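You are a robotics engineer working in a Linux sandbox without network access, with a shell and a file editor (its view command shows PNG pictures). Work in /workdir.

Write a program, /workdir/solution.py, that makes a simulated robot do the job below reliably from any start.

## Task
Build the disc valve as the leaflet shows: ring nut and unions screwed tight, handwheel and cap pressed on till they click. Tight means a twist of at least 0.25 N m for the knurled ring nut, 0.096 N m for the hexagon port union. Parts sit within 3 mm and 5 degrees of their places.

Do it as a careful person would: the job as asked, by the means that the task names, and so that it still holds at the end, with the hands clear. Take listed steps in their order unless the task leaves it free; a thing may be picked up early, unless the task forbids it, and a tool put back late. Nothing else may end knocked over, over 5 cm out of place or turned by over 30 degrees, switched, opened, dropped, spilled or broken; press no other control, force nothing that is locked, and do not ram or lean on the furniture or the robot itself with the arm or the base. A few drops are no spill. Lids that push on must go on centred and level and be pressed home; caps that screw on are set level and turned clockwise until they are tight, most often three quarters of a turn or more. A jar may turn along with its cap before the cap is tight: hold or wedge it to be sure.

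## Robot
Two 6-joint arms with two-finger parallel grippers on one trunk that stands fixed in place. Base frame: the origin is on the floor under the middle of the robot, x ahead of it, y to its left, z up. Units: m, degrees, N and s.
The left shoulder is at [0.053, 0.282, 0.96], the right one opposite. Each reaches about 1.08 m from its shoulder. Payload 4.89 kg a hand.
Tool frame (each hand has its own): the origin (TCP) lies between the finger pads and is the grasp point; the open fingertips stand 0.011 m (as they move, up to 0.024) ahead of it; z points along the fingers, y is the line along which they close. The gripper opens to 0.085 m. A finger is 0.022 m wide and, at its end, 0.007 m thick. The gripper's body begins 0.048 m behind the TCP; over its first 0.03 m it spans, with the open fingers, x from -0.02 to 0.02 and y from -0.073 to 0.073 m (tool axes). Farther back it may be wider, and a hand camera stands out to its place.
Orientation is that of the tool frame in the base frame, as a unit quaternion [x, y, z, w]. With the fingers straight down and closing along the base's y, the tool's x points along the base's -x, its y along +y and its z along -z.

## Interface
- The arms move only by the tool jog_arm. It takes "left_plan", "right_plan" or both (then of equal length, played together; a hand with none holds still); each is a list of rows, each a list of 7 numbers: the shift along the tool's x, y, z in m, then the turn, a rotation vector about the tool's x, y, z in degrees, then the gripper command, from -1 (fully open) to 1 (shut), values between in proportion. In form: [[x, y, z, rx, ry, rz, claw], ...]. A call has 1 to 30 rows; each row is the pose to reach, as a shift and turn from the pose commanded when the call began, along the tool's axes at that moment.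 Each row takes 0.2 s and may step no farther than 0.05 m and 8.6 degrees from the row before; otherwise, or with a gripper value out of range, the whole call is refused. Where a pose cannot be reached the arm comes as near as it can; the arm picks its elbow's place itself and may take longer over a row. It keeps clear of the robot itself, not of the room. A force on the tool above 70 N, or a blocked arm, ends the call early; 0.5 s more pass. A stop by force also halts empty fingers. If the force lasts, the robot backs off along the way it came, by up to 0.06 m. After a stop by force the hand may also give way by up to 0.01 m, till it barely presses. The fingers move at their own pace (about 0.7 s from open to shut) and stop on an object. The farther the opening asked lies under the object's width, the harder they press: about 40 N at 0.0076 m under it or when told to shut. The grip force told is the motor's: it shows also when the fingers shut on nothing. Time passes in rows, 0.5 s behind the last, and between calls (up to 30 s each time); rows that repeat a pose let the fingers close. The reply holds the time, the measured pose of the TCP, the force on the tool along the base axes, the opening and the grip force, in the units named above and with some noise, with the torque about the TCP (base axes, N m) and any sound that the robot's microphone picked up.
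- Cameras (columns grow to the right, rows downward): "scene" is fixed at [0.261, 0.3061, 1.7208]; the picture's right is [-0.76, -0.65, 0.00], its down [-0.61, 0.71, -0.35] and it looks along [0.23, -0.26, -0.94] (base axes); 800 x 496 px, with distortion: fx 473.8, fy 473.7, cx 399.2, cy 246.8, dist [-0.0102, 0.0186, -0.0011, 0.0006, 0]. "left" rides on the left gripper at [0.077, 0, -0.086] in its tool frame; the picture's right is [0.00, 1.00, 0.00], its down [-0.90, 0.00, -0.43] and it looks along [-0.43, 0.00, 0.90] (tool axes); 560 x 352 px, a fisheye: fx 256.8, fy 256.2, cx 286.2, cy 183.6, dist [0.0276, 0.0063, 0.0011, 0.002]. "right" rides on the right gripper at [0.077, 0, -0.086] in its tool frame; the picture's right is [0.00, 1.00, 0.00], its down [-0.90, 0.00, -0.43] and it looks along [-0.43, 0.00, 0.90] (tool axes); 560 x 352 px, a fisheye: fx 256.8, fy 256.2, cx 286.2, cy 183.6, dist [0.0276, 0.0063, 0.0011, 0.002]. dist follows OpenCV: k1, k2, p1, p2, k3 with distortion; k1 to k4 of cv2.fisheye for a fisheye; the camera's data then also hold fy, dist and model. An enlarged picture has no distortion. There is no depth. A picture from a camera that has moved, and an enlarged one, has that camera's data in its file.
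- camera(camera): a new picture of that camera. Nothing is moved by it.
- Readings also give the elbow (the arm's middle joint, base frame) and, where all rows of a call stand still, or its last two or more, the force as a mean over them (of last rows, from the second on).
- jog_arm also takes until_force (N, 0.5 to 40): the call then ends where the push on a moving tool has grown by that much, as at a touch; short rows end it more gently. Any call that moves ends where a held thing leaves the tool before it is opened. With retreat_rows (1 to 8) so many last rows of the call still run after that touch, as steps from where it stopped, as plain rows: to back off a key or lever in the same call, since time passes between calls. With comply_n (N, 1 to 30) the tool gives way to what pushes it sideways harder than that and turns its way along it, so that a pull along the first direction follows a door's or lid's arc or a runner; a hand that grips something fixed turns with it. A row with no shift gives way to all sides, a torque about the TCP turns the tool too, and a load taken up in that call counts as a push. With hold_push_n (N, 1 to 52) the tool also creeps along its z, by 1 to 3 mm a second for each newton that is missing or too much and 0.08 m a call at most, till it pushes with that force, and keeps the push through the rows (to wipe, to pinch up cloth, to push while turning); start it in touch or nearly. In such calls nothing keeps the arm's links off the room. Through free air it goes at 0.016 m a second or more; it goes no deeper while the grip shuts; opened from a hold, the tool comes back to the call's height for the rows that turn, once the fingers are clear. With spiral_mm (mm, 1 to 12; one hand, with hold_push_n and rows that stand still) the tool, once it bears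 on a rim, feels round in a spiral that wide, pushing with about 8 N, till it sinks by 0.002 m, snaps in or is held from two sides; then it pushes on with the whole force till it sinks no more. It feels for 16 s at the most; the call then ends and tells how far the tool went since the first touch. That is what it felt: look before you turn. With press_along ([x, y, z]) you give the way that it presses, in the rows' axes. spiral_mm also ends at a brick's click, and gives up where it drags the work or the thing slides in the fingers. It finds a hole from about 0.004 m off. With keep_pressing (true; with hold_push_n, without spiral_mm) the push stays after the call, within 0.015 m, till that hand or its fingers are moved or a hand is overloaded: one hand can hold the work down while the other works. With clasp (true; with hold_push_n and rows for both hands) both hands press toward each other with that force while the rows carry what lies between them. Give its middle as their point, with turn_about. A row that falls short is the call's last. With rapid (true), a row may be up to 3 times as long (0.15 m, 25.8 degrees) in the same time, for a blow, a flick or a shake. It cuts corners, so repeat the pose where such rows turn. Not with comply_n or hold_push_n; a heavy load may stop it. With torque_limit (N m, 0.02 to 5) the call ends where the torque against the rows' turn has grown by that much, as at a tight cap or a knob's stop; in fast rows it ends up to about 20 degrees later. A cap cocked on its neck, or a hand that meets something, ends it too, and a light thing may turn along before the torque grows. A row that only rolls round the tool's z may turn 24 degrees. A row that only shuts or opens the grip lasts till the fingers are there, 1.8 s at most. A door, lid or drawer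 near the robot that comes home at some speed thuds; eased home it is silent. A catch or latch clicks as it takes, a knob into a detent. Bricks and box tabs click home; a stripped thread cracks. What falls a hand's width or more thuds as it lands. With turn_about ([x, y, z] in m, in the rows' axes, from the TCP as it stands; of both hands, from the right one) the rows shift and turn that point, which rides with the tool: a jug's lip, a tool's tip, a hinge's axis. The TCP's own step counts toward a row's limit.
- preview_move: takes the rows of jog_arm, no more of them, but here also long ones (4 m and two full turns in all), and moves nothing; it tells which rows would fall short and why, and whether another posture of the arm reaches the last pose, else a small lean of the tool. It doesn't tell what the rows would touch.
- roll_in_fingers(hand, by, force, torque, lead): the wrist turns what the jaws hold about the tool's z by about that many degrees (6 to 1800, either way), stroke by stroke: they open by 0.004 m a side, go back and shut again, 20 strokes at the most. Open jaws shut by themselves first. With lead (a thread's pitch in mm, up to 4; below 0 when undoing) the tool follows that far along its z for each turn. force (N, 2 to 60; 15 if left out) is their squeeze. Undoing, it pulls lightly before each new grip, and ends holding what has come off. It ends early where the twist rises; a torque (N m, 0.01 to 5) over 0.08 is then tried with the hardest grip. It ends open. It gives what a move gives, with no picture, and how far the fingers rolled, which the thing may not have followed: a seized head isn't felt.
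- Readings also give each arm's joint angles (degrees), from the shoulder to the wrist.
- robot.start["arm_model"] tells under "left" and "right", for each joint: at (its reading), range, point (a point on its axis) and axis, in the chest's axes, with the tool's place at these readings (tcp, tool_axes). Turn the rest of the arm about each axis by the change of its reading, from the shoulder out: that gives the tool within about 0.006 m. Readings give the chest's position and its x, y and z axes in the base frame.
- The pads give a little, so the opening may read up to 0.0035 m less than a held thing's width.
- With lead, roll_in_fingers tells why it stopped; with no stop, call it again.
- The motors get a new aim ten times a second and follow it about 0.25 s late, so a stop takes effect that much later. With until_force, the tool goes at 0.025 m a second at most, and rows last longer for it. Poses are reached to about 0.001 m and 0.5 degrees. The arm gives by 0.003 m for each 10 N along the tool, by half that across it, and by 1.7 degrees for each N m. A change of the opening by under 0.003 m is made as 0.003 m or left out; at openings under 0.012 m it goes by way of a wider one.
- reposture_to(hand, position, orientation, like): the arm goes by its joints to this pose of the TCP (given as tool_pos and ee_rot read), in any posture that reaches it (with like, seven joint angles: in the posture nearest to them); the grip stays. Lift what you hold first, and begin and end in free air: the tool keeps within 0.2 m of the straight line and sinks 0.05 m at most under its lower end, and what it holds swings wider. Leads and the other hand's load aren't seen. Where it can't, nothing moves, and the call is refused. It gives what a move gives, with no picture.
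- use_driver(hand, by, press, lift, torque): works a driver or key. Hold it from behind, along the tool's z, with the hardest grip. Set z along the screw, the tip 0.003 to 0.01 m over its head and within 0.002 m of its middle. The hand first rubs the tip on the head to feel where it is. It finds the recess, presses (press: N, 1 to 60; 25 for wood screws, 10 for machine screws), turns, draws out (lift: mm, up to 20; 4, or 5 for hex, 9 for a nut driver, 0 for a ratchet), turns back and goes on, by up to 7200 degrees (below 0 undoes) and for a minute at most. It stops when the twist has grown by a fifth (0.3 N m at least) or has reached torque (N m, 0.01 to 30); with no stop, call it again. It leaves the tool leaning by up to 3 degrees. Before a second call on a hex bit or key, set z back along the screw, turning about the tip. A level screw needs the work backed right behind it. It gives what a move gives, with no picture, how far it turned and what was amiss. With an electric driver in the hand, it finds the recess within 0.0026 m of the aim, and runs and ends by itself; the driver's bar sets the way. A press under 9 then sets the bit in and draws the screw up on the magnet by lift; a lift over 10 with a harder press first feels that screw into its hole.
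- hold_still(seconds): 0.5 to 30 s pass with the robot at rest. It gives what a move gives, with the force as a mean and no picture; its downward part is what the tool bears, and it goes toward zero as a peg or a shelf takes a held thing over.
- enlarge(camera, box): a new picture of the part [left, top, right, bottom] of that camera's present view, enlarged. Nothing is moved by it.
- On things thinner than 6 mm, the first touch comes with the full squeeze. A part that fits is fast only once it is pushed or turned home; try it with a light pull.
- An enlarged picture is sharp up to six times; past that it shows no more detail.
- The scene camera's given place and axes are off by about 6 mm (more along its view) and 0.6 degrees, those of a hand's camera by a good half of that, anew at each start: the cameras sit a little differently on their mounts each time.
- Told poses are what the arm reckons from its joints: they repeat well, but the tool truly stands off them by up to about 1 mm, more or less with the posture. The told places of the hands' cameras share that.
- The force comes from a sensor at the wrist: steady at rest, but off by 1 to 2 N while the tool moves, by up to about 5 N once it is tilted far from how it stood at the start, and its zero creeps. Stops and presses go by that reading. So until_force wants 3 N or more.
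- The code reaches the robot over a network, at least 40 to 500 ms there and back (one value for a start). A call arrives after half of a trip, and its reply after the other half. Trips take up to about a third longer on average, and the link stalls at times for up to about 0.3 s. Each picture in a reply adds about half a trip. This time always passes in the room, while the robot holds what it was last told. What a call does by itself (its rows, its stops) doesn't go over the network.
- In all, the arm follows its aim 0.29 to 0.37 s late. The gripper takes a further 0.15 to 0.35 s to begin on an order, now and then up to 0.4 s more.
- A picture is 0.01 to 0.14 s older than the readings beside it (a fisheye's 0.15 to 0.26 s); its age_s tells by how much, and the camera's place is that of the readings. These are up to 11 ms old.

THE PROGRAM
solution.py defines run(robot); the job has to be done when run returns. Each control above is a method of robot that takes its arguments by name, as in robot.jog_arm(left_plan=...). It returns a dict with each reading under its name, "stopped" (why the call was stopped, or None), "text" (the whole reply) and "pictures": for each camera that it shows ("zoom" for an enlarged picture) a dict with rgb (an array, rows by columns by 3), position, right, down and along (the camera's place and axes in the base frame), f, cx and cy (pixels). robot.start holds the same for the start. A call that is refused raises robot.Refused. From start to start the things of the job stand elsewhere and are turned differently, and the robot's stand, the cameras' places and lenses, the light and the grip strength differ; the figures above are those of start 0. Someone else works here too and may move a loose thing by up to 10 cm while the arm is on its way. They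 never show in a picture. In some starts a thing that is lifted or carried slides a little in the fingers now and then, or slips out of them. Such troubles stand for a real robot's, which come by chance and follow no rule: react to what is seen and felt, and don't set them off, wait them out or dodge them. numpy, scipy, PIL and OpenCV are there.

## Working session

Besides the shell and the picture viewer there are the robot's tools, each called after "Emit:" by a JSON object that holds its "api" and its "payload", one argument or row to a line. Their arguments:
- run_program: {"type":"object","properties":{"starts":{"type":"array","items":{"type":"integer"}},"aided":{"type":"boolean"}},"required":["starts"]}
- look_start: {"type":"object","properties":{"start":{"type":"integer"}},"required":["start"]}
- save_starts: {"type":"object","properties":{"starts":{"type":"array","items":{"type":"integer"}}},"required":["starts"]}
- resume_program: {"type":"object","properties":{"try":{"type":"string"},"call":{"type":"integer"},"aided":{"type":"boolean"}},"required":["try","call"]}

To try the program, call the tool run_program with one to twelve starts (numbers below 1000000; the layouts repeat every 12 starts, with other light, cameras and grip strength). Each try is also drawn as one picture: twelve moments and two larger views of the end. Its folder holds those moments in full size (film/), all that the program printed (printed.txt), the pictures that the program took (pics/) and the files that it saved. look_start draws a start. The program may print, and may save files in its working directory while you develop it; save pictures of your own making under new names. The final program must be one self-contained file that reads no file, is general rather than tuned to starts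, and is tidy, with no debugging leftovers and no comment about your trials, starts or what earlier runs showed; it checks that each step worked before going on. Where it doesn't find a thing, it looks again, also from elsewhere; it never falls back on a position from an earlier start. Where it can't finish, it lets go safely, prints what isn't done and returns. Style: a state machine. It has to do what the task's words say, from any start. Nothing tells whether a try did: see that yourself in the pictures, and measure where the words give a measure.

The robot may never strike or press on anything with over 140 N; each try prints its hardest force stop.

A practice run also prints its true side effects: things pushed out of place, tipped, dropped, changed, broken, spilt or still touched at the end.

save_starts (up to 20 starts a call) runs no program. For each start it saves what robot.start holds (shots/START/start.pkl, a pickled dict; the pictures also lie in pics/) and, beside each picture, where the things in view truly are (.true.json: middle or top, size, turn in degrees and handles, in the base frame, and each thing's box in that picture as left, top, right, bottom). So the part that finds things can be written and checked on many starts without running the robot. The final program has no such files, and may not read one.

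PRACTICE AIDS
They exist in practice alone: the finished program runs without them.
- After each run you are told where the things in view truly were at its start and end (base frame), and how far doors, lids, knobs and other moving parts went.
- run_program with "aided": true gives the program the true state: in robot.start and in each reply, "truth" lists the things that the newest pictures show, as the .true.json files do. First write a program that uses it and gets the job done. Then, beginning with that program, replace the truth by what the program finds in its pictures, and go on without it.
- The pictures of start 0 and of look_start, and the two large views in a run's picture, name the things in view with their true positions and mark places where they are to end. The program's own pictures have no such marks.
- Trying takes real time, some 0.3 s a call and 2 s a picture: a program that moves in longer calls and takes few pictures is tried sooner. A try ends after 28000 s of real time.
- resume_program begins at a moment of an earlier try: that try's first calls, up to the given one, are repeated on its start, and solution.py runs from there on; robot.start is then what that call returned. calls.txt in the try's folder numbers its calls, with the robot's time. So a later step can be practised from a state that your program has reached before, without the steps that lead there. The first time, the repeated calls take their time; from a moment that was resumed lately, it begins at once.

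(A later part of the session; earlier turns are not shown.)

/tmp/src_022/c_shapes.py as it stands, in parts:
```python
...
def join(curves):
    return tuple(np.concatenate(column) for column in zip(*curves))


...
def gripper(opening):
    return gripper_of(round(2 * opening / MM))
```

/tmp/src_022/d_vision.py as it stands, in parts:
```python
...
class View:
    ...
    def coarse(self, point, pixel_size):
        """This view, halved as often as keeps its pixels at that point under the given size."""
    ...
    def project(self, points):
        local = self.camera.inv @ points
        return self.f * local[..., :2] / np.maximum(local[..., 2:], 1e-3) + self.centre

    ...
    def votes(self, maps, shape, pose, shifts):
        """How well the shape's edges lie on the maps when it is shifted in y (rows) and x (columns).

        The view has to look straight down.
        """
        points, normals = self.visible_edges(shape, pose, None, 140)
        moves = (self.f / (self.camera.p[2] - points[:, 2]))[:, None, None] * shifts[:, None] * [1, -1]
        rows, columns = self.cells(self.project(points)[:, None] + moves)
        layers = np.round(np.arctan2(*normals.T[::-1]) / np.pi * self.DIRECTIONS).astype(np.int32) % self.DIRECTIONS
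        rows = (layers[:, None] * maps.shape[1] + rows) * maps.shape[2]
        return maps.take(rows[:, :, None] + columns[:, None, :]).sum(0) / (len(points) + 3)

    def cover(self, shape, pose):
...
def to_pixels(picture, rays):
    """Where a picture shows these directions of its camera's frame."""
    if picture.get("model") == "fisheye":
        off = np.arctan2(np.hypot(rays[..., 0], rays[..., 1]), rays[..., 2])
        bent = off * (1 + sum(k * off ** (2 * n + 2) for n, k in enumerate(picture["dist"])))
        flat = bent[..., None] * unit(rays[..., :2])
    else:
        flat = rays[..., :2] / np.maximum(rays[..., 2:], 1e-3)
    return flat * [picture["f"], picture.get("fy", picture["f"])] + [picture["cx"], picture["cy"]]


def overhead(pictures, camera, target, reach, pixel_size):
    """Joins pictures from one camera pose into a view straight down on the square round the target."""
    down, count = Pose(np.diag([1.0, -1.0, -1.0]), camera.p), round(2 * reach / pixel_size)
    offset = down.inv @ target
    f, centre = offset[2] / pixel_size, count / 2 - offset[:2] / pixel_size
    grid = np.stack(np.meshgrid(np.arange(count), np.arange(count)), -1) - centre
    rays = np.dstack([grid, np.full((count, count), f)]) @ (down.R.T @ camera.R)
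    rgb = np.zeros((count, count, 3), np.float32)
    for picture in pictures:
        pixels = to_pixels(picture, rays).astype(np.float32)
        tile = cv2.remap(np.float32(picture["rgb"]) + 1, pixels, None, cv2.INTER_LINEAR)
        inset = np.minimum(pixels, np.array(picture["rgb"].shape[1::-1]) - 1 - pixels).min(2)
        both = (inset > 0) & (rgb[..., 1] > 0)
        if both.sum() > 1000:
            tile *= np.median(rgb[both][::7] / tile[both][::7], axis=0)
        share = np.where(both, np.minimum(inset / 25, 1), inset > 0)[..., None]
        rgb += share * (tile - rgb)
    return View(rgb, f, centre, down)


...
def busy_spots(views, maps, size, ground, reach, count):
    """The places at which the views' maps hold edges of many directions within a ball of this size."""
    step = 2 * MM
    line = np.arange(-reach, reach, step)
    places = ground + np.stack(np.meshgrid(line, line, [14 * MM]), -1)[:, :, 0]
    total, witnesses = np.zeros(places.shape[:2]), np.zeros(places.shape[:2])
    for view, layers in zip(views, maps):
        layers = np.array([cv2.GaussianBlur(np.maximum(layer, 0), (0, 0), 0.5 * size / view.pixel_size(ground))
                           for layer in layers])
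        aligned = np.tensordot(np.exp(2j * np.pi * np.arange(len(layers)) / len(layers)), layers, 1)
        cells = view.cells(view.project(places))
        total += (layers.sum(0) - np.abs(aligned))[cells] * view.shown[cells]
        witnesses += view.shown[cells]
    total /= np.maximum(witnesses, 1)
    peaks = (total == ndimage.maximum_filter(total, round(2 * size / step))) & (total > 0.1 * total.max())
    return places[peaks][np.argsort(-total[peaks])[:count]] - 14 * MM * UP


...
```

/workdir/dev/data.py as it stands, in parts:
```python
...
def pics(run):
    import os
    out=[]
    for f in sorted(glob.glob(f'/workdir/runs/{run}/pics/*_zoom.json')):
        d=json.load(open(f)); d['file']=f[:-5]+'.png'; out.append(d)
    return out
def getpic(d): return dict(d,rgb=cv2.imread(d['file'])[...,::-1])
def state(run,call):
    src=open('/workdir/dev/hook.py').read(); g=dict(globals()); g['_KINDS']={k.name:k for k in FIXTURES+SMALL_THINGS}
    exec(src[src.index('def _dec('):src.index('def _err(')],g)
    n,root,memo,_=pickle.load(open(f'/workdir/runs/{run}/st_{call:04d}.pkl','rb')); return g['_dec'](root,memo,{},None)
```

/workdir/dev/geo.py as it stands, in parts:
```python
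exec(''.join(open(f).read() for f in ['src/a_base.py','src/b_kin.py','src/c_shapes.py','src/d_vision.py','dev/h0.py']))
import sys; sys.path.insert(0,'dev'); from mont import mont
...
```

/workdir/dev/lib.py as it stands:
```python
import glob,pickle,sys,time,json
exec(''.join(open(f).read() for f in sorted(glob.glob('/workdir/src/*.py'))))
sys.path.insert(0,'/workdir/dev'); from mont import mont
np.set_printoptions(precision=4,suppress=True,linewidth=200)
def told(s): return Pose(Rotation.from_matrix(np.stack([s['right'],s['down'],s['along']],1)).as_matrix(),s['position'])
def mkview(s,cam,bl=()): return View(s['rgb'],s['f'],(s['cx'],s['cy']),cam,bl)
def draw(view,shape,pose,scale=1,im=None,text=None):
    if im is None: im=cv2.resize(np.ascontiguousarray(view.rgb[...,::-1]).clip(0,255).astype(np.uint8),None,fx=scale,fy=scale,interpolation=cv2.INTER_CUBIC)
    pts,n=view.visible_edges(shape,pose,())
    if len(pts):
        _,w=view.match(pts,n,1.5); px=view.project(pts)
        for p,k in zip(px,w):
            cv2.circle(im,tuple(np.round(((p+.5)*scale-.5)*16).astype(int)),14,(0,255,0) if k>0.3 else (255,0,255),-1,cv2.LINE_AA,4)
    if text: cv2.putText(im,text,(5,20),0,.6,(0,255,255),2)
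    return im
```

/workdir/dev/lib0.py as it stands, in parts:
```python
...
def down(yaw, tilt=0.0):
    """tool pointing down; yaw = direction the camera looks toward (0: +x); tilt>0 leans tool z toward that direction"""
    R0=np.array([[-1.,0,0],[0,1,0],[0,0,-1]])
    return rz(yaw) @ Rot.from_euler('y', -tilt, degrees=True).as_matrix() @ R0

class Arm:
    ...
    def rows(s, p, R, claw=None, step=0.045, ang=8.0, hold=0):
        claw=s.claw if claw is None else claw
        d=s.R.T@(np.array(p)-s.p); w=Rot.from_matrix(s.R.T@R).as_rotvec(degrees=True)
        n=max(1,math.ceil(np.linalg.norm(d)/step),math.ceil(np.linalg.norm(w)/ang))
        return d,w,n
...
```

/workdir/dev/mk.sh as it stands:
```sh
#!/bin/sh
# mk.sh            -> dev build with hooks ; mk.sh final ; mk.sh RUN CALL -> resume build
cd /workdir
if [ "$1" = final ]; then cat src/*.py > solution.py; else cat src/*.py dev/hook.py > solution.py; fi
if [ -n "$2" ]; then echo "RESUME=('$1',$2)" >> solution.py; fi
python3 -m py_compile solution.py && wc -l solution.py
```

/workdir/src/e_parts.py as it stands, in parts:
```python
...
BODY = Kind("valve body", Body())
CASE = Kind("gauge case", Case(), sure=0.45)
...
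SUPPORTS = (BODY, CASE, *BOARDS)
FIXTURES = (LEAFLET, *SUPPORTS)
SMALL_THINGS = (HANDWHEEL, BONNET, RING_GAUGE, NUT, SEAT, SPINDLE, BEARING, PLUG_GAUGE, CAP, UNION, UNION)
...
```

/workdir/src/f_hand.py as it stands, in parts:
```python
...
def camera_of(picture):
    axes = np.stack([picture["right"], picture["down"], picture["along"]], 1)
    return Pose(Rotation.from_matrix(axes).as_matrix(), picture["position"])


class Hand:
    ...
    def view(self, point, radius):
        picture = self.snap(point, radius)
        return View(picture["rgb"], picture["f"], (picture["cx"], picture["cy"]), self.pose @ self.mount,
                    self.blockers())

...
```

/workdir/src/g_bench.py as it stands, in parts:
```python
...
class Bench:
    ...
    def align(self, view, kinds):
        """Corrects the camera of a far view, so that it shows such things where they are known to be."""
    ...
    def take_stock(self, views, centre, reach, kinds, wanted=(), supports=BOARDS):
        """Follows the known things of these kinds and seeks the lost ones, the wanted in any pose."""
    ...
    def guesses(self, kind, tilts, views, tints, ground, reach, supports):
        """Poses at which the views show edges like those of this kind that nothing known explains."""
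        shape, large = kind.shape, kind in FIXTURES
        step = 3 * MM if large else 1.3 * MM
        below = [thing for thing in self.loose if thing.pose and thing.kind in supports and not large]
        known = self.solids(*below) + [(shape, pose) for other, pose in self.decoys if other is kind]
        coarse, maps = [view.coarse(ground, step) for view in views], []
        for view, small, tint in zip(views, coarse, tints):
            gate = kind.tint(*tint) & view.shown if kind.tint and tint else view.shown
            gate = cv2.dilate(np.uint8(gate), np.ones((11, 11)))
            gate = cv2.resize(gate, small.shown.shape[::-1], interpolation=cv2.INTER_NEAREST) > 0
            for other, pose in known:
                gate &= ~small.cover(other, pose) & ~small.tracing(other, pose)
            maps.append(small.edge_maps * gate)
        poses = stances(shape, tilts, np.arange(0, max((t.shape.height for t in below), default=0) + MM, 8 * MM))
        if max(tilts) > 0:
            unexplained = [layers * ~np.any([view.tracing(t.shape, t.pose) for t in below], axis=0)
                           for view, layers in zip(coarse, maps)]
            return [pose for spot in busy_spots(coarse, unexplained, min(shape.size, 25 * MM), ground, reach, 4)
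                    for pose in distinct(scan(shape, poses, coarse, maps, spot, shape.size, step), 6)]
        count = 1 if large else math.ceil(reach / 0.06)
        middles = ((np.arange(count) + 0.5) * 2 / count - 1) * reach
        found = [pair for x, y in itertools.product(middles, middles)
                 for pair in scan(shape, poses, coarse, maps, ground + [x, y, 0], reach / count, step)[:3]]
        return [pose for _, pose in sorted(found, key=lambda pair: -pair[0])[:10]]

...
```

```bash
cd /workdir && cat > dev/a3.py <<'E'
exec(open('/workdir/dev/data.py').read())
import tracemalloc,resource
rss=lambda:resource.getrusage(0).ru_maxrss/1024
run='022_start0'; C=[l.split() for l in open(f'/workdir/runs/{run}/calls.txt')]; enl=[int(c[0]) for c in C if c[-1]=='enlarge']; byc=dict(zip(enl,pics(run)))
c=27; job=state(run,c); b=job.bench; h=job.hand
S=[getpic(byc[e]) for e in enl if e>c][:8]; print('base',rss())
tracemalloc.start()
def mark(t): cur,pk=tracemalloc.get_traced_memory(); print(t,'cur %.0f peak %.0f rss %.0f  %.1fs'%(cur/1e6,pk/1e6,rss(),time.time()-T0[0])); tracemalloc.reset_peak(); T0[0]=time.time()
T0=[time.time()]
centre=np.array([*np.mean(b.footholds,axis=0),b.top]); V=[]
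for T in (S[:4],S[4:]):
    tool=camera_of(T[0])@h.told_mount.inv; v=overhead(T,tool@h.mount,centre,.32,.00065); v.blockers=[(gripper(h.opening),tool)]; V.append(v); mark('overhead')
b.align(V[0],[BODY]); b.take_stock(V[:1],centre,.32,SUPPORTS); b.align(V[1],SUPPORTS); mark('align')
for t in b.loose:
    if t.kind is CASE: t.pose=None
b.take_stock(V,centre,.32,FIXTURES); mark('fixtures')
b.take_stock(V,centre,.32,SMALL_THINGS,[k for k,_ in job.todo],SUPPORTS); mark('small')
print(', '.join('%s %s'%(KN[t.kind],'%.0f'%(t.score*100) if t.pose else 'LOST') for t in b.loose))
E
python3 dev/a3.py
```

```text
base 334.6796875
overhead cur 36 peak 138 rss 335  0.6s
overhead cur 72 peak 174 rss 335  0.5s
align cur 94 peak 121 rss 335  0.8s
fixtures cur 100 peak 213 rss 370  3.6s
small cur 159 peak 552 rss 693  38.2s
leaflet 59, body 65, case 74, big 74, small 66, wheel 64, bonnet 58, ring 47, nut 78, seat 69, spindle 49, bearing 70, plug 48, cap 66, union 47, union 50
```

```bash
cd /workdir && python3 - <<'E'
exec(open('/dev/stdin').read()) if 0 else None
def sub(p,*pairs):
    s=open(p).read()
    for a,b in pairs:
        assert s.count(a)==1,(p,a,s.count(a)); s=s.replace(a,b)
    open(p,'w').write(s)
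open('dev/ed.py','w').write('''def sub(p,*pairs):
    s=open('/workdir/'+p).read()
    for a,b in pairs:
        assert s.count(a)==1,(p,a,s.count(a)); s=s.replace(a,b)
    open('/workdir/'+p,'w').write(s)
''')
sub('src/g_bench.py',('[view.coarse(ground, step) for view in views], []','[view.coarse(ground, 1.1 * step) for view in views], []'))
sub('src/d_vision.py',
('''    rays = np.dstack([grid, np.full((count, count), f)]) @ (down.R.T @ camera.R)
''','''    rays = np.dstack([grid, np.full((count, count), f)], ).astype(np.float32) @ np.float32(down.R.T @ camera.R)
'''.replace('], )','])')),
('''    return flat * [picture["f"], picture.get("fy", picture["f"])] + [picture["cx"], picture["cy"]]
''','''    return flat * np.float32([picture["f"], picture.get("fy", picture["f"])]) + np.float32([picture["cx"], picture["cy"]])
'''),
('''np.array(picture["rgb"].shape[1::-1]) - 1 - pixels)''','''np.float32(picture["rgb"].shape[1::-1]) - 1 - pixels)'''),
('''        return maps.take(rows[:, :, None] + columns[:, None, :]).sum(0) / (len(points) + 3)
''','''        return sum(maps.take(rows[k:k + 20, :, None] + columns[k:k + 20, None, :]).sum(0)
                   for k in range(0, len(points) + 1, 20)) / (len(points) + 3)
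'''))
E
python3 dev/a3.py
```

```text
base 335.05859375
overhead cur 36 peak 118 rss 335  0.5s
overhead cur 72 peak 154 rss 335  0.5s
align cur 94 peak 121 rss 335  0.8s
fixtures cur 100 peak 145 rss 335  2.9s
small cur 124 peak 265 rss 394  36.0s
leaflet 59, body 67, case 74, big 74, small 66, wheel 64, bonnet 58, ring 43, nut 79, seat 69, spindle 49, bearing 70, plug 48, cap 65, union 48, union 37
```

```bash
cd /workdir && python3 - <<'E'
exec(open('dev/ed.py').read())
sub('src/d_vision.py',
('''        aligned = np.tensordot(np.exp(2j * np.pi * np.arange(len(layers)) / len(layers)), layers, 1)
        cells = view.cells(view.project(places))
        total += (layers.sum(0) - np.abs(aligned))[cells] * view.shown[cells]
''','''        cells = view.cells(view.project(places))
        layers = layers[:, cells[0], cells[1]]
        aligned = sum(np.exp(2j * np.pi * k / len(layers)) * layer for k, layer in enumerate(layers))
        total += (layers.sum(0) - np.abs(aligned)) * view.shown[cells]
'''))
E
python3 dev/a3.py; sed -i 's/^tracemalloc.start()/#&/' dev/a3.py; python3 -m cProfile -s tottime dev/a3.py | head -40 | cut -c1-150; dev/mk.sh
```

```text
base 334.83203125
overhead cur 36 peak 118 rss 335  0.5s
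overhead cur 72 peak 154 rss 335  0.5s
align cur 94 peak 121 rss 335  0.8s
fixtures cur 100 peak 145 rss 335  2.8s
small cur 124 peak 224 rss 349  35.5s
leaflet 59, body 67, case 74, big 74, small 66, wheel 64, bonnet 58, ring 43, nut 79, seat 69, spindle 49, bearing 70, plug 48, cap 65, union 48, union 37
base 337.625
overhead cur 0 peak 0 rss 338  0.6s
overhead cur 0 peak 0 rss 338  0.5s
align cur 0 peak 0 rss 338  0.7s
fixtures cur 0 peak 0 rss 338  3.0s
small cur 0 peak 0 rss 352  23.9s
leaflet 59, body 67, case 74, big 74, small 66, wheel 64, bonnet 58, ring 43, nut 79, seat 69, spindle 49, bearing 70, plug 48, cap 65, union 48, unio
         8729142 function calls (8693647 primitive calls) in 32.172 seconds

   Ordered by: internal time

   ncalls  tottime  percall  cumtime  percall filename:lineno(function)
   333411    4.992    0.000    4.992    0.000 {method 'reduce' of 'numpy.ufunc' objects}
    79697    4.089    0.000    4.089    0.000 {method 'take' of 'numpy.ndarray' objects}
      244    2.679    0.011    2.679    0.011 {imread}
    16951    2.285    0.000   15.223    0.001 <string>:556(visible_edges)
    95434    1.598    0.000    6.302    0.000 <string>:605(<genexpr>)
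    15764    1.367    0.000   20.136    0.001 <string>:595(votes)
    16963    1.286    0.000    1.488    0.000 <string>:268(distance)
   190587    1.190    0.000    1.262    0.000 <string>:80(__matmul__)
    53331    0.701    0.000    1.255    0.000 <string>:541(project)
   113471    0.517    0.000    1.563    0.000 _linalg.py:2623(norm)
    33904    0.515    0.000    0.515    0.000 {method 'argsort' of 'numpy.ndarray' objects}
    13966    0.490    0.000    3.616    0.000 <string>:309(distance)
     3192    0.421    0.000    1.039    0.000 <string>:619(match)
    16660    0.360    0.000    1.380    0.000 <string>:275(edges)
    64914    0.334    0.000    0.573    0.000 _shape_base_impl.py:1211(tile)
    35287    0.322    0.000    0.468    0.000 function_base.py:26(linspace)
    18033    0.306    0.000    0.864    0.000 function_base.py:310(geomspace)
     1082    0.300    0.000    2.474    0.002 <string>:499(in_sight)
    99915    0.289    0.000    0.443    0.000 <string>:85(inv)
        5    0.278    0.056    0.278    0.056 {medianBlur}
    20501    0.276    0.000    1.313    0.000 <string>:206(box_depth)
      904    0.271    0.000    0.271    0.000 <string>:1208(<genexpr>)
      139    0.267    0.002    5.687    0.041 <string>:721(refine)
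     6392    0.266    0.000    0.266    0.000 {remap}
      108    0.265    0.002    0.265    0.002 {GaussianBlur}
        2    0.245    0.122    1.110    0.555 <string>:647(overhead)
    16951    0.242    0.000    0.583    0.000 _arraysetops_impl.py:348(_unique1d)
   447349    0.237    0.000    0.237    0.000 {built-in method numpy.array}
2158 solution.py
```

```bash
cd /workdir && cat > dev/mon.sh <<'E'
#!/bin/bash
while true; do (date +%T; free -m | sed -n 2p; top -b -n1 | sed -n '3p;8,14p') >> /tmp/mon.txt; sleep 120; done
E
chmod +x dev/mon.sh; rm -f /tmp/mon.txt; setsid nohup dev/mon.sh >/dev/null 2>&1 & sleep 1
```

```text
(no output)
```

Emit:
{"api": "run_program", "payload": {
  "starts": [1,2,4,7,8,9],
  "aided": true
}}

```text
start 1: the program ran to its end; ended at 1147 s after 493 calls; force stops 0; side effects: none; picture: runs/023_start1/film.png
truly, at the start (base frame, m): blue valve body middle [0.492, 0.002, 0.759], turned -134.0 degrees; white valve seat middle [0.662, -0.045, 0.761], turned -25.0 degrees; slotted valve spindle middle [0.566, -0.141, 0.781], turned -24.0 degrees; bronze thrust bearing middle [0.56, -0.044, 0.763], turned -129.0 degrees; brass valve bonnet middle [0.554, 0.11, 0.757], turned -101.0 degrees; knurled ring nut middle [0.609, 0.005, 0.763], turned 64.0 degrees; hexagon port union middle [0.367, 0.005, 0.748], turned -103.0 degrees; hexagon port union middle [0.593, 0.077, 0.748], turned 162.0 degrees; red valve handwheel middle [0.489, -0.092, 0.765], turned -138.0 degrees; white handwheel cap middle [0.348, 0.111, 0.748], turned 160.0 degrees; steel plug gauge middle [0.547, 0.229, 0.78], turned 169.0 degrees; steel ring gauge middle [0.619, 0.309, 0.751], turned -121.0 degrees; wooden gauge case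 middle [0.704, 0.136, 0.753], turned -135.0 degrees; disc valve leaflet middle [0.778, -0.127, 0.873], turned -135.0 degrees; black kit board middle [0.441, 0.09, 0.748], turned -138.0 degrees; black kit board middle [0.587, -0.066, 0.748], turned -135.0 degrees
truly, at the end (base frame, m): blue valve body middle [0.492, 0.003, 0.759], turned -139.0 degrees; white valve seat middle [0.492, 0.003, 0.761], turned -83.0 degrees; slotted valve spindle middle [0.492, 0.003, 0.791], turned -26.0 degrees; bronze thrust bearing middle [0.492, 0.003, 0.777], turned -132.0 degrees; brass valve bonnet middle [0.492, 0.003, 0.787], turned -35.0 degrees; knurled ring nut middle [0.492, 0.003, 0.78], turned -151.0 degrees; hexagon port union middle [0.533, 0.039, 0.771], turned 30.0 degrees; hexagon port union middle [0.451, -0.032, 0.771], turned -152.0 degrees; red valve handwheel middle [0.492, 0.003, 0.822], turned -124.0 degrees; white handwheel cap middle [0.492, 0.003, 0.834], turned 163.0 degrees; black kit board middle [0.441, 0.09, 0.748], turned -138.0 degrees; black kit board middle [0.587, -0.066, 0.748], turned -135.0 degrees; steel plug gauge middle [0.547, 0.229, 0.78], turned 169.0 degrees; disc valve leaflet middle [0.778, -0.127, 0.873], turned -135.0 degrees; wooden gauge case middle [0.704, 0.136, 0.753], turned -135.0 degrees; steel ring gauge middle [0.619, 0.309, 0.751], turned -121.0 degrees
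The valve is built.
clock 1146.3 calls 493 real 2468 rss 348

start 2: the program ran to its end; ended at 987 s after 473 calls; force stops 0; side effects: none; picture: runs/023_start2/film.png
truly, at the start (base frame, m): blue valve body middle [0.47, -0.007, 0.759], turned -136.0 degrees; white valve seat middle [0.626, -0.081, 0.761], turned -25.0 degrees; slotted valve spindle middle [0.53, -0.177, 0.781], turned -24.0 degrees; bronze thrust bearing middle [0.307, 0.057, 0.747], turned -110.0 degrees; brass valve bonnet middle [0.578, -0.129, 0.771], turned 148.0 degrees; knurled ring nut middle [0.564, -0.011, 0.763], turned 42.0 degrees; hexagon port union middle [0.356, 0.123, 0.748], turned 27.0 degrees; hexagon port union middle [0.474, 0.079, 0.748], turned -35.0 degrees; red valve handwheel middle [0.432, 0.155, 0.758], turned -54.0 degrees; white handwheel cap middle [0.369, -0.049, 0.748], turned 61.0 degrees; steel plug gauge middle [0.512, 0.194, 0.78], turned 169.0 degrees; steel ring gauge middle [0.584, 0.273, 0.751], turned -121.0 degrees; wooden gauge case middle [0.669, 0.1, 0.753], turned -135.0 degrees; black kit board middle [0.391, 0.059, 0.748], turned -135.0 degrees; black kit board middle [0.552, -0.102, 0.748], turned -135.0 degrees; disc valve leaflet middle [0.742, -0.162, 0.873], turned -135.0 degrees
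truly, at the end (base frame, m): blue valve body middle [0.477, -0.016, 0.759], turned -154.0 degrees; white valve seat middle [0.477, -0.016, 0.761], turned 3.0 degrees; slotted valve spindle middle [0.477, -0.016, 0.791], turned -45.0 degrees; bronze thrust bearing middle [0.477, -0.016, 0.777], turned -130.0 degrees; brass valve bonnet middle [0.477, -0.016, 0.787], turned 131.0 degrees; knurled ring nut middle [0.477, -0.016, 0.78], turned 50.0 degrees; hexagon port union middle [0.429, -0.04, 0.771], turned -101.0 degrees; hexagon port union middle [0.526, 0.008, 0.771], turned 98.0 degrees; red valve handwheel middle [0.477, -0.016, 0.822], turned -47.0 degrees; white handwheel cap middle [0.477, -0.016, 0.833], turned 59.0 degrees; black kit board middle [0.552, -0.102, 0.748], turned -135.0 degrees; black kit board middle [0.391, 0.059, 0.748], turned -135.0 degrees; steel plug gauge middle [0.512, 0.194, 0.78], turned 169.0 degrees; wooden gauge case middle [0.669, 0.1, 0.753], turned -135.0 degrees; disc valve leaflet middle [0.742, -0.162, 0.873], turned -135.0 degrees; steel ring gauge middle [0.584, 0.273, 0.751], turned -121.0 degrees
place: the seat does not go in
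The valve is built.
clock 987.0 calls 473 real 2228 rss 350

start 4: the program ran to its end; ended at 994 s after 479 calls; force stops 0; side effects: none; picture: runs/023_start4/film.png
truly, at the start (base frame, m): blue valve body middle [0.558, 0.142, 0.759], turned -136.0 degrees; white valve seat middle [0.688, 0.058, 0.761], turned -25.0 degrees; slotted valve spindle middle [0.593, -0.039, 0.781], turned -24.0 degrees; bronze thrust bearing middle [0.528, 0.329, 0.747], turned 166.0 degrees; brass valve bonnet middle [0.64, 0.009, 0.771], turned 148.0 degrees; knurled ring nut middle [0.419, 0.12, 0.756], turned -53.0 degrees; hexagon port union middle [0.475, 0.132, 0.748], turned 115.0 degrees; hexagon port union middle [0.389, 0.193, 0.748], turned 16.0 degrees; red valve handwheel middle [0.533, 0.018, 0.765], turned 13.0 degrees; white handwheel cap middle [0.333, 0.176, 0.748], turned 179.0 degrees; steel plug gauge middle [0.583, 0.335, 0.78], turned 169.0 degrees; steel ring gauge middle [0.655, 0.414, 0.751], turned -121.0 degrees; wooden gauge case middle [0.74, 0.242, 0.753], turned -135.0 degrees; disc valve leaflet middle [0.813, -0.021, 0.873], turned -135.0 degrees; black kit board middle [0.613, 0.036, 0.748], turned -134.0 degrees; black kit board middle [0.465, 0.2, 0.748], turned -138.0 degrees
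truly, at the end (base frame, m): blue valve body middle [0.557, 0.141, 0.759], turned -138.0 degrees; white valve seat middle [0.557, 0.141, 0.761], turned -42.0 degrees; slotted valve spindle middle [0.557, 0.141, 0.791], turned -34.0 degrees; bronze thrust bearing middle [0.557, 0.141, 0.777], turned 123.0 degrees; brass valve bonnet middle [0.557, 0.141, 0.787], turned 147.0 degrees; knurled ring nut middle [0.557, 0.141, 0.78], turned -23.0 degrees; hexagon port union middle [0.516, 0.105, 0.771], turned -21.0 degrees; hexagon port union middle [0.597, 0.177, 0.771], turned -75.0 degrees; red valve handwheel middle [0.557, 0.141, 0.822], turned 26.0 degrees; white handwheel cap middle [0.557, 0.141, 0.834], turned -153.0 degrees; black kit board middle [0.467, 0.201, 0.748], turned -138.0 degrees; black kit board middle [0.613, 0.036, 0.748], turned -134.0 degrees; steel plug gauge middle [0.583, 0.335, 0.78], turned 169.0 degrees; wooden gauge case middle [0.74, 0.242, 0.753], turned -135.0 degrees; disc valve leaflet middle [0.813, -0.021, 0.873], turned -135.0 degrees; steel ring gauge middle [0.655, 0.414, 0.751], turned -121.0 degrees
calibrate: the valve body is not where it was
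The valve is built.
clock 993.4 calls 479 real 2173 rss 350

start 7: the program ran to its end; ended at 890 s after 473 calls; force stops 0; side effects: none; picture: runs/023_start7/film.png
truly, at the start (base frame, m): blue valve body middle [0.485, 0.019, 0.759], turned -139.0 degrees; white valve seat middle [0.444, 0.122, 0.755], turned 139.0 degrees; slotted valve spindle middle [0.515, -0.172, 0.781], turned -29.0 degrees; bronze thrust bearing middle [0.412, 0.079, 0.763], turned -83.0 degrees; brass valve bonnet middle [0.567, -0.128, 0.771], turned 143.0 degrees; knurled ring nut middle [0.57, -0.03, 0.763], turned 60.0 degrees; hexagon port union middle [0.406, 0.191, 0.748], turned 32.0 degrees; hexagon port union middle [0.356, 0.141, 0.748], turned 24.0 degrees; red valve handwheel middle [0.359, 0.005, 0.765], turned 178.0 degrees; white handwheel cap middle [0.275, 0.045, 0.748], turned 79.0 degrees; black kit board middle [0.542, -0.099, 0.748], turned -140.0 degrees; steel ring gauge middle [0.584, 0.273, 0.751], turned -121.0 degrees; disc valve leaflet middle [0.742, -0.162, 0.873], turned -135.0 degrees; wooden gauge case middle [0.669, 0.1, 0.753], turned -135.0 degrees; steel plug gauge middle [0.512, 0.194, 0.78], turned 169.0 degrees; black kit board middle [0.383, 0.055, 0.748], turned -136.0 degrees
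truly, at the end (base frame, m): blue valve body middle [0.483, 0.02, 0.759], turned -146.0 degrees; white valve seat middle [0.483, 0.02, 0.761], turned 48.0 degrees; slotted valve spindle middle [0.483, 0.02, 0.791], turned -29.0 degrees; bronze thrust bearing middle [0.483, 0.02, 0.777], turned -101.0 degrees; brass valve bonnet middle [0.483, 0.02, 0.787], turned 139.0 degrees; knurled ring nut middle [0.483, 0.02, 0.78], turned -148.0 degrees; hexagon port union middle [0.528, 0.05, 0.771], turned -148.0 degrees; hexagon port union middle [0.438, -0.01, 0.771], turned -156.0 degrees; red valve handwheel middle [0.483, 0.02, 0.822], turned 169.0 degrees; white handwheel cap middle [0.483, 0.02, 0.834], turned 14.0 degrees; black kit board middle [0.383, 0.055, 0.748], turned -136.0 degrees; steel plug gauge middle [0.512, 0.194, 0.78], turned 169.0 degrees; black kit board middle [0.542, -0.099, 0.748], turned -140.0 degrees; wooden gauge case middle [0.669, 0.1, 0.753], turned -135.0 degrees; disc valve leaflet middle [0.742, -0.162, 0.873], turned -135.0 degrees; steel ring gauge middle [0.584, 0.273, 0.751], turned -121.0 degrees
The valve is built.
clock 890.0 calls 473 real 1948 rss 343

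start 8: the program ran to its end; ended at 1176 s after 527 calls; force stops 0; side effects: none; picture: runs/023_start8/film.png
truly, at the start (base frame, m): blue valve body middle [0.505, -0.351, 0.759], turned -179.0 degrees; white valve seat middle [0.614, -0.495, 0.761], turned 5.0 degrees; slotted valve spindle middle [0.45, -0.5, 0.781], turned -69.0 degrees; bronze thrust bearing middle [0.418, -0.274, 0.747], turned 166.0 degrees; brass valve bonnet middle [0.518, -0.5, 0.771], turned 103.0 degrees; knurled ring nut middle [0.584, -0.427, 0.763], turned 19.0 degrees; hexagon port union middle [0.612, -0.288, 0.748], turned 169.0 degrees; hexagon port union middle [0.645, -0.226, 0.748], turned 12.0 degrees; red valve handwheel middle [0.584, -0.216, 0.765], turned 57.0 degrees; white handwheel cap middle [0.473, -0.175, 0.748], turned 108.0 degrees; black kit board middle [0.518, -0.462, 0.748], turned 180.0 degrees; disc valve leaflet middle [0.61, -0.64, 0.873], turned 180.0 degrees; steel plug gauge middle [0.699, -0.225, 0.78], turned 124.0 degrees; black kit board middle [0.518, -0.235, 0.748], turned 180.0 degrees; steel ring gauge middle [0.806, -0.22, 0.751], turned -166.0 degrees
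truly, at the end (base frame, m): blue valve body middle [0.503, -0.35, 0.759], turned 173.0 degrees; white valve seat middle [0.503, -0.35, 0.761], turned 45.0 degrees; slotted valve spindle middle [0.503, -0.35, 0.791], turned -79.0 degrees; bronze thrust bearing middle [0.503, -0.35, 0.777], turned -178.0 degrees; brass valve bonnet middle [0.503, -0.35, 0.787], turned 95.0 degrees; knurled ring nut middle [0.503, -0.35, 0.78], turned -134.0 degrees; hexagon port union middle [0.557, -0.357, 0.771], turned -91.0 degrees; hexagon port union middle [0.449, -0.343, 0.771], turned -37.0 degrees; red valve handwheel middle [0.503, -0.35, 0.822], turned 65.0 degrees; white handwheel cap middle [0.503, -0.35, 0.834], turned 109.0 degrees; black kit board middle [0.518, -0.462, 0.748], turned 180.0 degrees; black kit board middle [0.518, -0.235, 0.748], turned 180.0 degrees; steel plug gauge middle [0.699, -0.225, 0.78], turned 124.0 degrees; disc valve leaflet middle [0.61, -0.64, 0.873], turned 180.0 degrees; wooden gauge case middle [0.744, -0.402, 0.753], turned 180.0 degrees; steel ring gauge middle [0.806, -0.22, 0.751], turned -166.0 degrees
set_down: the port union has left the fingers
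place: the port union has left the fingers
The valve is built.
clock 1175.6 calls 527 real 2597 rss 364

start 9: the program ran to its end; ended at 954 s after 518 calls; force stops 0; side effects: none; picture: runs/023_start9/film.png
truly, at the start (base frame, m): blue valve body middle [0.532, 0.059, 0.759], turned -135.0 degrees; white valve seat middle [0.629, 0.058, 0.761], turned 174.0 degrees; slotted valve spindle middle [0.588, -0.1, 0.781], turned -28.0 degrees; bronze thrust bearing middle [0.478, 0.079, 0.747], turned 135.0 degrees; brass valve bonnet middle [0.58, 0.002, 0.771], turned 30.0 degrees; knurled ring nut middle [0.422, 0.185, 0.756], turned 177.0 degrees; hexagon port union middle [0.524, 0.144, 0.748], turned 57.0 degrees; hexagon port union middle [0.44, -0.007, 0.748], turned 119.0 degrees; red valve handwheel middle [0.539, -0.046, 0.765], turned 58.0 degrees; white handwheel cap middle [0.513, 0.262, 0.748], turned -73.0 degrees; steel plug gauge middle [0.583, 0.264, 0.78], turned 169.0 degrees; steel ring gauge middle [0.655, 0.344, 0.751], turned -121.0 degrees; wooden gauge case middle [0.74, 0.171, 0.753], turned -135.0 degrees; black kit board middle [0.453, 0.145, 0.748], turned -142.0 degrees; disc valve leaflet middle [0.815, -0.095, 0.873], turned -134.0 degrees; black kit board middle [0.614, -0.027, 0.748], turned -139.0 degrees
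truly, at the end (base frame, m): blue valve body middle [0.53, 0.059, 0.759], turned -139.0 degrees; white valve seat middle [0.53, 0.059, 0.761], turned 109.0 degrees; slotted valve spindle middle [0.53, 0.059, 0.791], turned -76.0 degrees; bronze thrust bearing middle [0.53, 0.059, 0.777], turned 158.0 degrees; brass valve bonnet middle [0.53, 0.059, 0.787], turned 26.0 degrees; knurled ring nut middle [0.53, 0.059, 0.78], turned -31.0 degrees; hexagon port union middle [0.571, 0.094, 0.771], turned -178.0 degrees; hexagon port union middle [0.489, 0.023, 0.771], turned -146.0 degrees; red valve handwheel middle [0.53, 0.059, 0.822], turned 55.0 degrees; white handwheel cap middle [0.53, 0.059, 0.833], turned -75.0 degrees; black kit board middle [0.453, 0.145, 0.748], turned -142.0 degrees; black kit board middle [0.614, -0.027, 0.748], turned -139.0 degrees; steel plug gauge middle [0.583, 0.264, 0.78], turned 169.0 degrees; wooden gauge case middle [0.74, 0.171, 0.753], turned -135.0 degrees; disc valve leaflet middle [0.815, -0.095, 0.873], turned -134.0 degrees; steel ring gauge middle [0.655, 0.344, 0.751], turned -121.0 degrees
place: the spindle has left the fingers
place: the port union has left the fingers
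The valve is built.
clock 954.1 calls 518 real 2105 rss 359
```

```bash
cd /workdir; sed -n '30,50p' /tmp/mon.txt; for s in 1 2 4 7 8 9; do echo "--- $s"; awk '/== line_up ring/{p=1} /== inspect port|== survey port/{p=0} p' runs/023_start$s/log.txt | cut -c1-150 | head -32; done
```

```text
--- 1
 440.3 == line_up ring nut call 185 real 707 rss 348
 467.9    ! jog_arm stopped in row 5 (right hand): the force on the tool changed by as much as was asked; the commanded pose now l
 467.9     feel True [-0.1  0.4  3.6] F [-0.6 -1.9  2.5]
 470.4     bear_down True yaw 45.6>45.6 z 48.4 F [-1.1 -2.2  9.3] T -0.040 w 0.0
 472.8     bear_down True yaw 45.6>45.7 z 48.3 F [-1.2 -1.9 19.1] T 0.000 w 0.0
 475.4     bear_down True yaw 45.7>45.8 z 48.3 F [ 0.6 -1.6 20.1] T -0.060 w 0.0
 475.4 == tighten ring nut call 195 real 757 rss 348
 483.9     feel False [-0.1  0.1  0.2] F [ 0.2 -0.2 -0.2]
 488.2     twist_to True yaw -119.1>-121.1 z 56.7 F [ 1.  -0.5  0.5] T 0.098 w 54.1
 490.1     twist_to True yaw -121.1>-123.0 z 56.7 F [ 1.2 -0.5  0.1] T 0.188 w 54.1
 492.1     twist_to True yaw -123.0>-124.6 z 56.7 F [ 1.3 -0.5  0. ] T 0.217 w 54.1
 493.9     twist_to True yaw -124.6>-126.7 z 56.6 F [ 1.3 -0.8  0.4] T 0.318 w 54.1
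 495.8     twist_to True yaw -126.7>-128.6 z 56.6 F [ 1.3 -1.2  0.4] T 0.378 w 54.1
 497.7     twist_to True yaw -128.6>-130.5 z 56.6 F [ 1.8 -1.9  0.2] T 0.427 w 54.1
 499.5     twist_to True yaw -130.5>-132.4 z 56.7 F [ 2.3 -3.  -0.4] T 0.497 w 54.1
 502.6     short glide <genexpr> [7.4 1.1]
 516.0 == check ring nut call 215 real 892 rss 348
 520.0     body True 0.79 f050 [ 0.2 -0.9  0.3] 44.5  true d[-0.1 -0.2 -0.1] tilt 0
 520.0     part True 0.82 f051 [ 0.   0.1 33.3] tilt 0.1 spin -2  true d[-0.1 -0.1  0.4] tilt 0
--- 2
 341.8 == line_up ring nut call 160 real 603 rss 350
 363.6    ! jog_arm stopped in row 5 (left hand): the force on the tool changed by as much as was asked; the commanded pose now li
 363.6     feel True [0.5 0.4 3.5] F [-0.8  2.4  0.2]
 365.9     bear_down True yaw -139.5>-139.6 z 48.0 F [-2.6  3.   9.9] T -0.060 w 0.0
 368.1     bear_down True yaw -139.6>-139.4 z 48.0 F [-3.4  4.2 19.2] T -0.080 w 0.0
 370.4     bear_down True yaw -139.4>-139.4 z 48.0 F [-2.1  1.4 19.5] T -0.060 w 0.0
 370.4 == tighten ring nut call 169 real 653 rss 350
 378.3     feel False [ 0.2  0.4 -0.1] F [-0.5  0.   1.6]
 382.3     twist_to True yaw 55.5>53.7 z 56.5 F [2.  0.8 1.5] T -0.083 w 53.6
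 384.0     twist_to True yaw 53.7>52.0 z 56.5 F [1.5 1.3 1.6] T -0.062 w 53.6
 385.7     twist_to True yaw 52.0>49.9 z 56.5 F [1.9 0.6 1.7] T 0.007 w 53.6
 387.5     twist_to True yaw 49.9>48.1 z 56.5 F [0.9 0.  1.1] T 0.037 w 53.6
 389.2     twist_to True yaw 48.1>46.1 z 56.7 F [0.2 2.4 1.3] T 0.098 w 53.6
 390.9     twist_to True yaw 46.1>44.4 z 56.6 F [-0.3  3.5  0.9] T 0.198 w 53.6
 392.6     twist_to True yaw 44.4>42.6 z 56.7 F [-2.7  2.3  1.1] T 0.388 w 54.0
 394.2     twist_to True yaw 42.6>40.9 z 56.6 F [-3.5  2.9  0.9] T 0.407 w 54.0
 395.9     twist_to True yaw 40.9>38.8 z 56.3 F [-3.7  2.5  1.4] T 0.518 w 54.0
 398.9     short glide <genexpr> [7.4 0.3]
 412.3 == check ring nut call 191 real 779 rss 350
 415.8     body True 0.85 f046 [-0.4  0.9  0.3] 39.5  true d[-0.  -0.1 -0.2] tilt 0
 415.8     part True 0.84 f047 [ 0.   0.1 33.2] tilt 0.2 spin -1  true d[-0.1 -0.1  0.1] tilt 0
--- 4
 357.9 == line_up ring nut call 169 real 586 rss 350
 379.3    ! jog_arm stopped in row 5 (left hand): the force on the tool changed by as much as was asked; the commanded pose now li
 379.3     feel True [-0.1 -0.   4.5] F [-0.1  0.3 -0.5]
 381.6     bear_down True yaw -137.5>-137.4 z 48.2 F [-1.7  0.   9.7] T 0.000 w 0.0
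 383.9     bear_down True yaw -137.4>-137.4 z 48.2 F [-1.9  1.3 19.1] T -0.040 w 0.0
 386.2     bear_down True yaw -137.4>-137.4 z 48.2 F [-2.1  1.3 19.6] T -0.050 w 0.0
 386.2 == tighten ring nut call 178 real 638 rss 350
 393.6     feel False [-0.1  0.1  0.6] F [-0.4 -0.5  0.4]
 397.8     twist_to True yaw 57.6>55.5 z 55.5 F [ 0.9 -0.2  0.5] T -0.055 w 54.0
 399.4     twist_to True yaw 55.5>53.7 z 55.5 F [ 0.8 -0.3  0.7] T 0.185 w 54.0
 401.2     twist_to True yaw 53.7>52.0 z 55.4 F [-2.4 -2.6  0.5] T 0.255 w 54.0
 402.9     twist_to True yaw 52.0>49.8 z 55.4 F [-1.9  1.2  0.7] T 0.365 w 54.0
 404.6     twist_to True yaw 49.8>48.2 z 55.4 F [-4.5  0.3  0.7] T 0.045 w 54.0
 406.4     twist_to True yaw 48.2>46.2 z 55.4 F [-4.9  0.5  0.5] T 0.105 w 54.0
 408.1     twist_to True yaw 46.2>44.2 z 55.3 F [-5.1  0.3  0.7] T 0.515 w 54.0
 411.1     short glide <genexpr> [7.1 0.4]
 424.5 == check ring nut call 198 real 758 rss 350
 428.3     body True 0.79 f049 [-0.3  0.3  0. ] 41.7  true d[ 0.3 -1.  -1. ] tilt 0
 428.3     part True 0.86 f050 [ 0.  -0.2 33.5] tilt 0.3 spin 3  true d[ 0.5 -1.2 -0.4] tilt 0
--- 7
 326.0 == line_up ring nut call 173 real 563 rss 343
 350.9    ! jog_arm stopped in row 4 (right hand): the force on the tool changed by as much as was asked; the commanded pose now l
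 350.9     feel True [ 0.6 -0.3  4.6] F [ 0.1 -0.8  1.2]
 353.1     bear_down True yaw 38.9>38.9 z 49.0 F [-0.6 -1.4  8.6] T -0.120 w 0.0
 355.2     bear_down True yaw 38.9>38.9 z 48.9 F [-0.8 -1.7 18.4] T -0.050 w 0.0
 357.4     bear_down True yaw 38.9>38.9 z 48.9 F [-0.7 -1.6 20.2] T -0.090 w 0.0
 357.4 == tighten ring nut call 183 real 613 rss 343
 364.1     feel False [ 0.5 -0.1  0.2] F [0.6 0.2 0.1]
 367.7     twist_to True yaw -126.1>-128.0 z 56.0 F [1.4 0.1 0.8] T 0.060 w 53.6
 369.3     twist_to True yaw -128.0>-129.9 z 56.0 F [ 1.5 -0.2  0.6] T 0.150 w 53.6
 370.9     twist_to True yaw -129.9>-131.8 z 56.0 F [ 1.5 -0.6  1. ] T 0.210 w 53.6
 372.4     twist_to True yaw -131.8>-133.8 z 55.9 F [ 1.8 -0.3  0.7] T 0.240 w 53.6
 374.0     twist_to True yaw -133.8>-135.6 z 55.9 F [ 1.5 -0.5  0.7] T 0.400 w 53.9
 375.5     twist_to True yaw -135.6>-137.5 z 55.9 F [ 1.8 -0.6  0.5] T 0.420 w 53.9
 377.1     twist_to True yaw -137.5>-139.4 z 55.9 F [ 1.7 -0.7  0.4] T 0.320 w 53.9
 378.6     twist_to True yaw -139.4>-141.2 z 55.9 F [ 2.  -3.6  0.2] T 0.570 w 53.9
 381.8     short glide <genexpr> [7.8 0.9]
 393.5 == check ring nut call 204 real 728 rss 343
 402.3     body True 0.77 f049 [ 0.5 -0.8  0. ] 37.8  true d[-0.3  0.3 -0.4] tilt 0
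 402.3     part True 0.83 f050 [-0.1 -0.1 33.3] tilt 0.3 spin -3  true d[-0.3  0.1 -0. ] tilt 0
--- 8
 414.3 == line_up ring nut call 186 real 693 rss 346
 439.0    ! jog_arm stopped in row 4 (left hand): the force on the tool changed by as much as was asked; the commanded pose now li
 439.0     feel True [ 0.2 -0.1  2.2] F [ 0.9 -0.8  0.8]
 441.4     bear_down True yaw 46.2>46.3 z 44.8 F [-1.7  1.4  9.6] T 0.000 w 0.0
 443.8     bear_down True yaw 46.3>46.2 z 44.7 F [-4.6  3.5 19.7] T 0.030 w 0.0
 446.2     bear_down True yaw 46.2>46.2 z 44.7 F [-1.2 -0.8 19.4] T -0.020 w 0.0
 446.2 == tighten ring nut call 195 real 743 rss 346
 454.8     feel False [0.4 0.2 0.1] F [-1.6 -0.6  0.4]
 458.9     twist_to True yaw 41.6>39.6 z 55.9 F [ 0.9 -1.3  1.6] T -0.040 w 53.6
 460.7     twist_to True yaw 39.6>37.4 z 55.9 F [ 0.5 -1.4  1.6] T 0.020 w 53.6
 462.5     twist_to True yaw 37.4>35.6 z 55.9 F [ 0.5 -1.1  1.4] T 0.070 w 53.6
 464.4     twist_to True yaw 35.6>33.7 z 55.9 F [0.6 1.6 1.3] T 0.040 w 53.6
 466.2     twist_to True yaw 33.7>31.8 z 56.1 F [0.7 1.1 0.8] T 0.330 w 53.6
 468.0     twist_to True yaw 31.8>30.0 z 56.1 F [0.9 1.1 1. ] T 0.360 w 53.6
 469.8     twist_to True yaw 30.0>28.2 z 56.1 F [0.6 2.1 1. ] T 0.540 w 53.6
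 472.6     short glide <genexpr> [7.8 0.8]
 488.0 == check ring nut call 215 real 885 rss 346
 491.1     body True 0.78 f050 [-0.   0.6  0.1] -4.2  true d[-0.6  0.4 -0.2] tilt 0
 491.1     part True 0.86 f051 [-0.  -0.1 33.2] tilt 0.1 spin -2  true d[-0.6  0.3  0.1] tilt 0
--- 9
 320.9 == line_up ring nut call 178 real 575 rss 353
 345.7    ! jog_arm stopped in row 5 (right hand): the force on the tool changed by as much as was asked; the commanded pose now l
 345.7     feel True [-0.6 -0.   2.9] F [-0.3  3.3 -0.4]
 347.7     bear_down True yaw 41.4>41.2 z 48.1 F [-1.1  2.7  9.8] T 0.070 w 0.0
 349.8     bear_down True yaw 41.2>41.4 z 48.0 F [-1.9  2.1 18.7] T 0.100 w 0.0
 351.8     bear_down True yaw 41.4>41.4 z 48.0 F [-1.9  2.  19.9] T 0.060 w 0.0
 351.8 == tighten ring nut call 188 real 625 rss 353
 358.5     feel False [-0.4 -0.1 -0.5] F [ 0.8 -0.3  0.2]
 361.8     twist_to True yaw -123.7>-125.6 z 57.1 F [ 1.5 -0.2  0.8] T 0.035 w 54.0
 363.3     twist_to True yaw -125.6>-127.4 z 57.1 F [1.8 0.  0.6] T 0.085 w 54.0
 364.7     twist_to True yaw -127.4>-129.3 z 57.1 F [ 1.6 -0.2  0.8] T 0.115 w 53.7
 366.1     twist_to True yaw -129.3>-131.3 z 57.0 F [ 1.4 -0.2  0.4] T 0.225 w 53.7
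 367.6     twist_to True yaw -131.3>-133.2 z 57.0 F [ 1.  -0.3  0.8] T 0.145 w 53.7
 369.1     twist_to True yaw -133.2>-135.1 z 57.0 F [ 1.2 -1.   0.7] T 0.345 w 53.7
 370.5     twist_to True yaw -135.1>-137.1 z 57.0 F [ 1.6 -0.7  0.3] T 0.335 w 53.7
 371.9     twist_to True yaw -137.1>-139.0 z 57.0 F [ 1.5 -1.   0.8] T 0.365 w 53.7
 373.4     twist_to True yaw -139.0>-140.8 z 56.9 F [ 2.  -2.   0.5] T 0.475 w 53.7
 376.4     short glide <genexpr> [7.8 0.8]
 388.1 == check ring nut call 210 real 739 rss 353
 396.9     body True 0.73 f047 [ 0.3 -1.2 -0.1] 40.5  true d[ 0.  -1.2  0.4] tilt 0
 396.9     part True 0.87 f048 [-0.  -0.3 33.4] tilt 0.2 spin 2  true d[ 0.2 -1.4  0.9] tilt 0sed: can't read /tmp/mon.txt: No such file or directory
```

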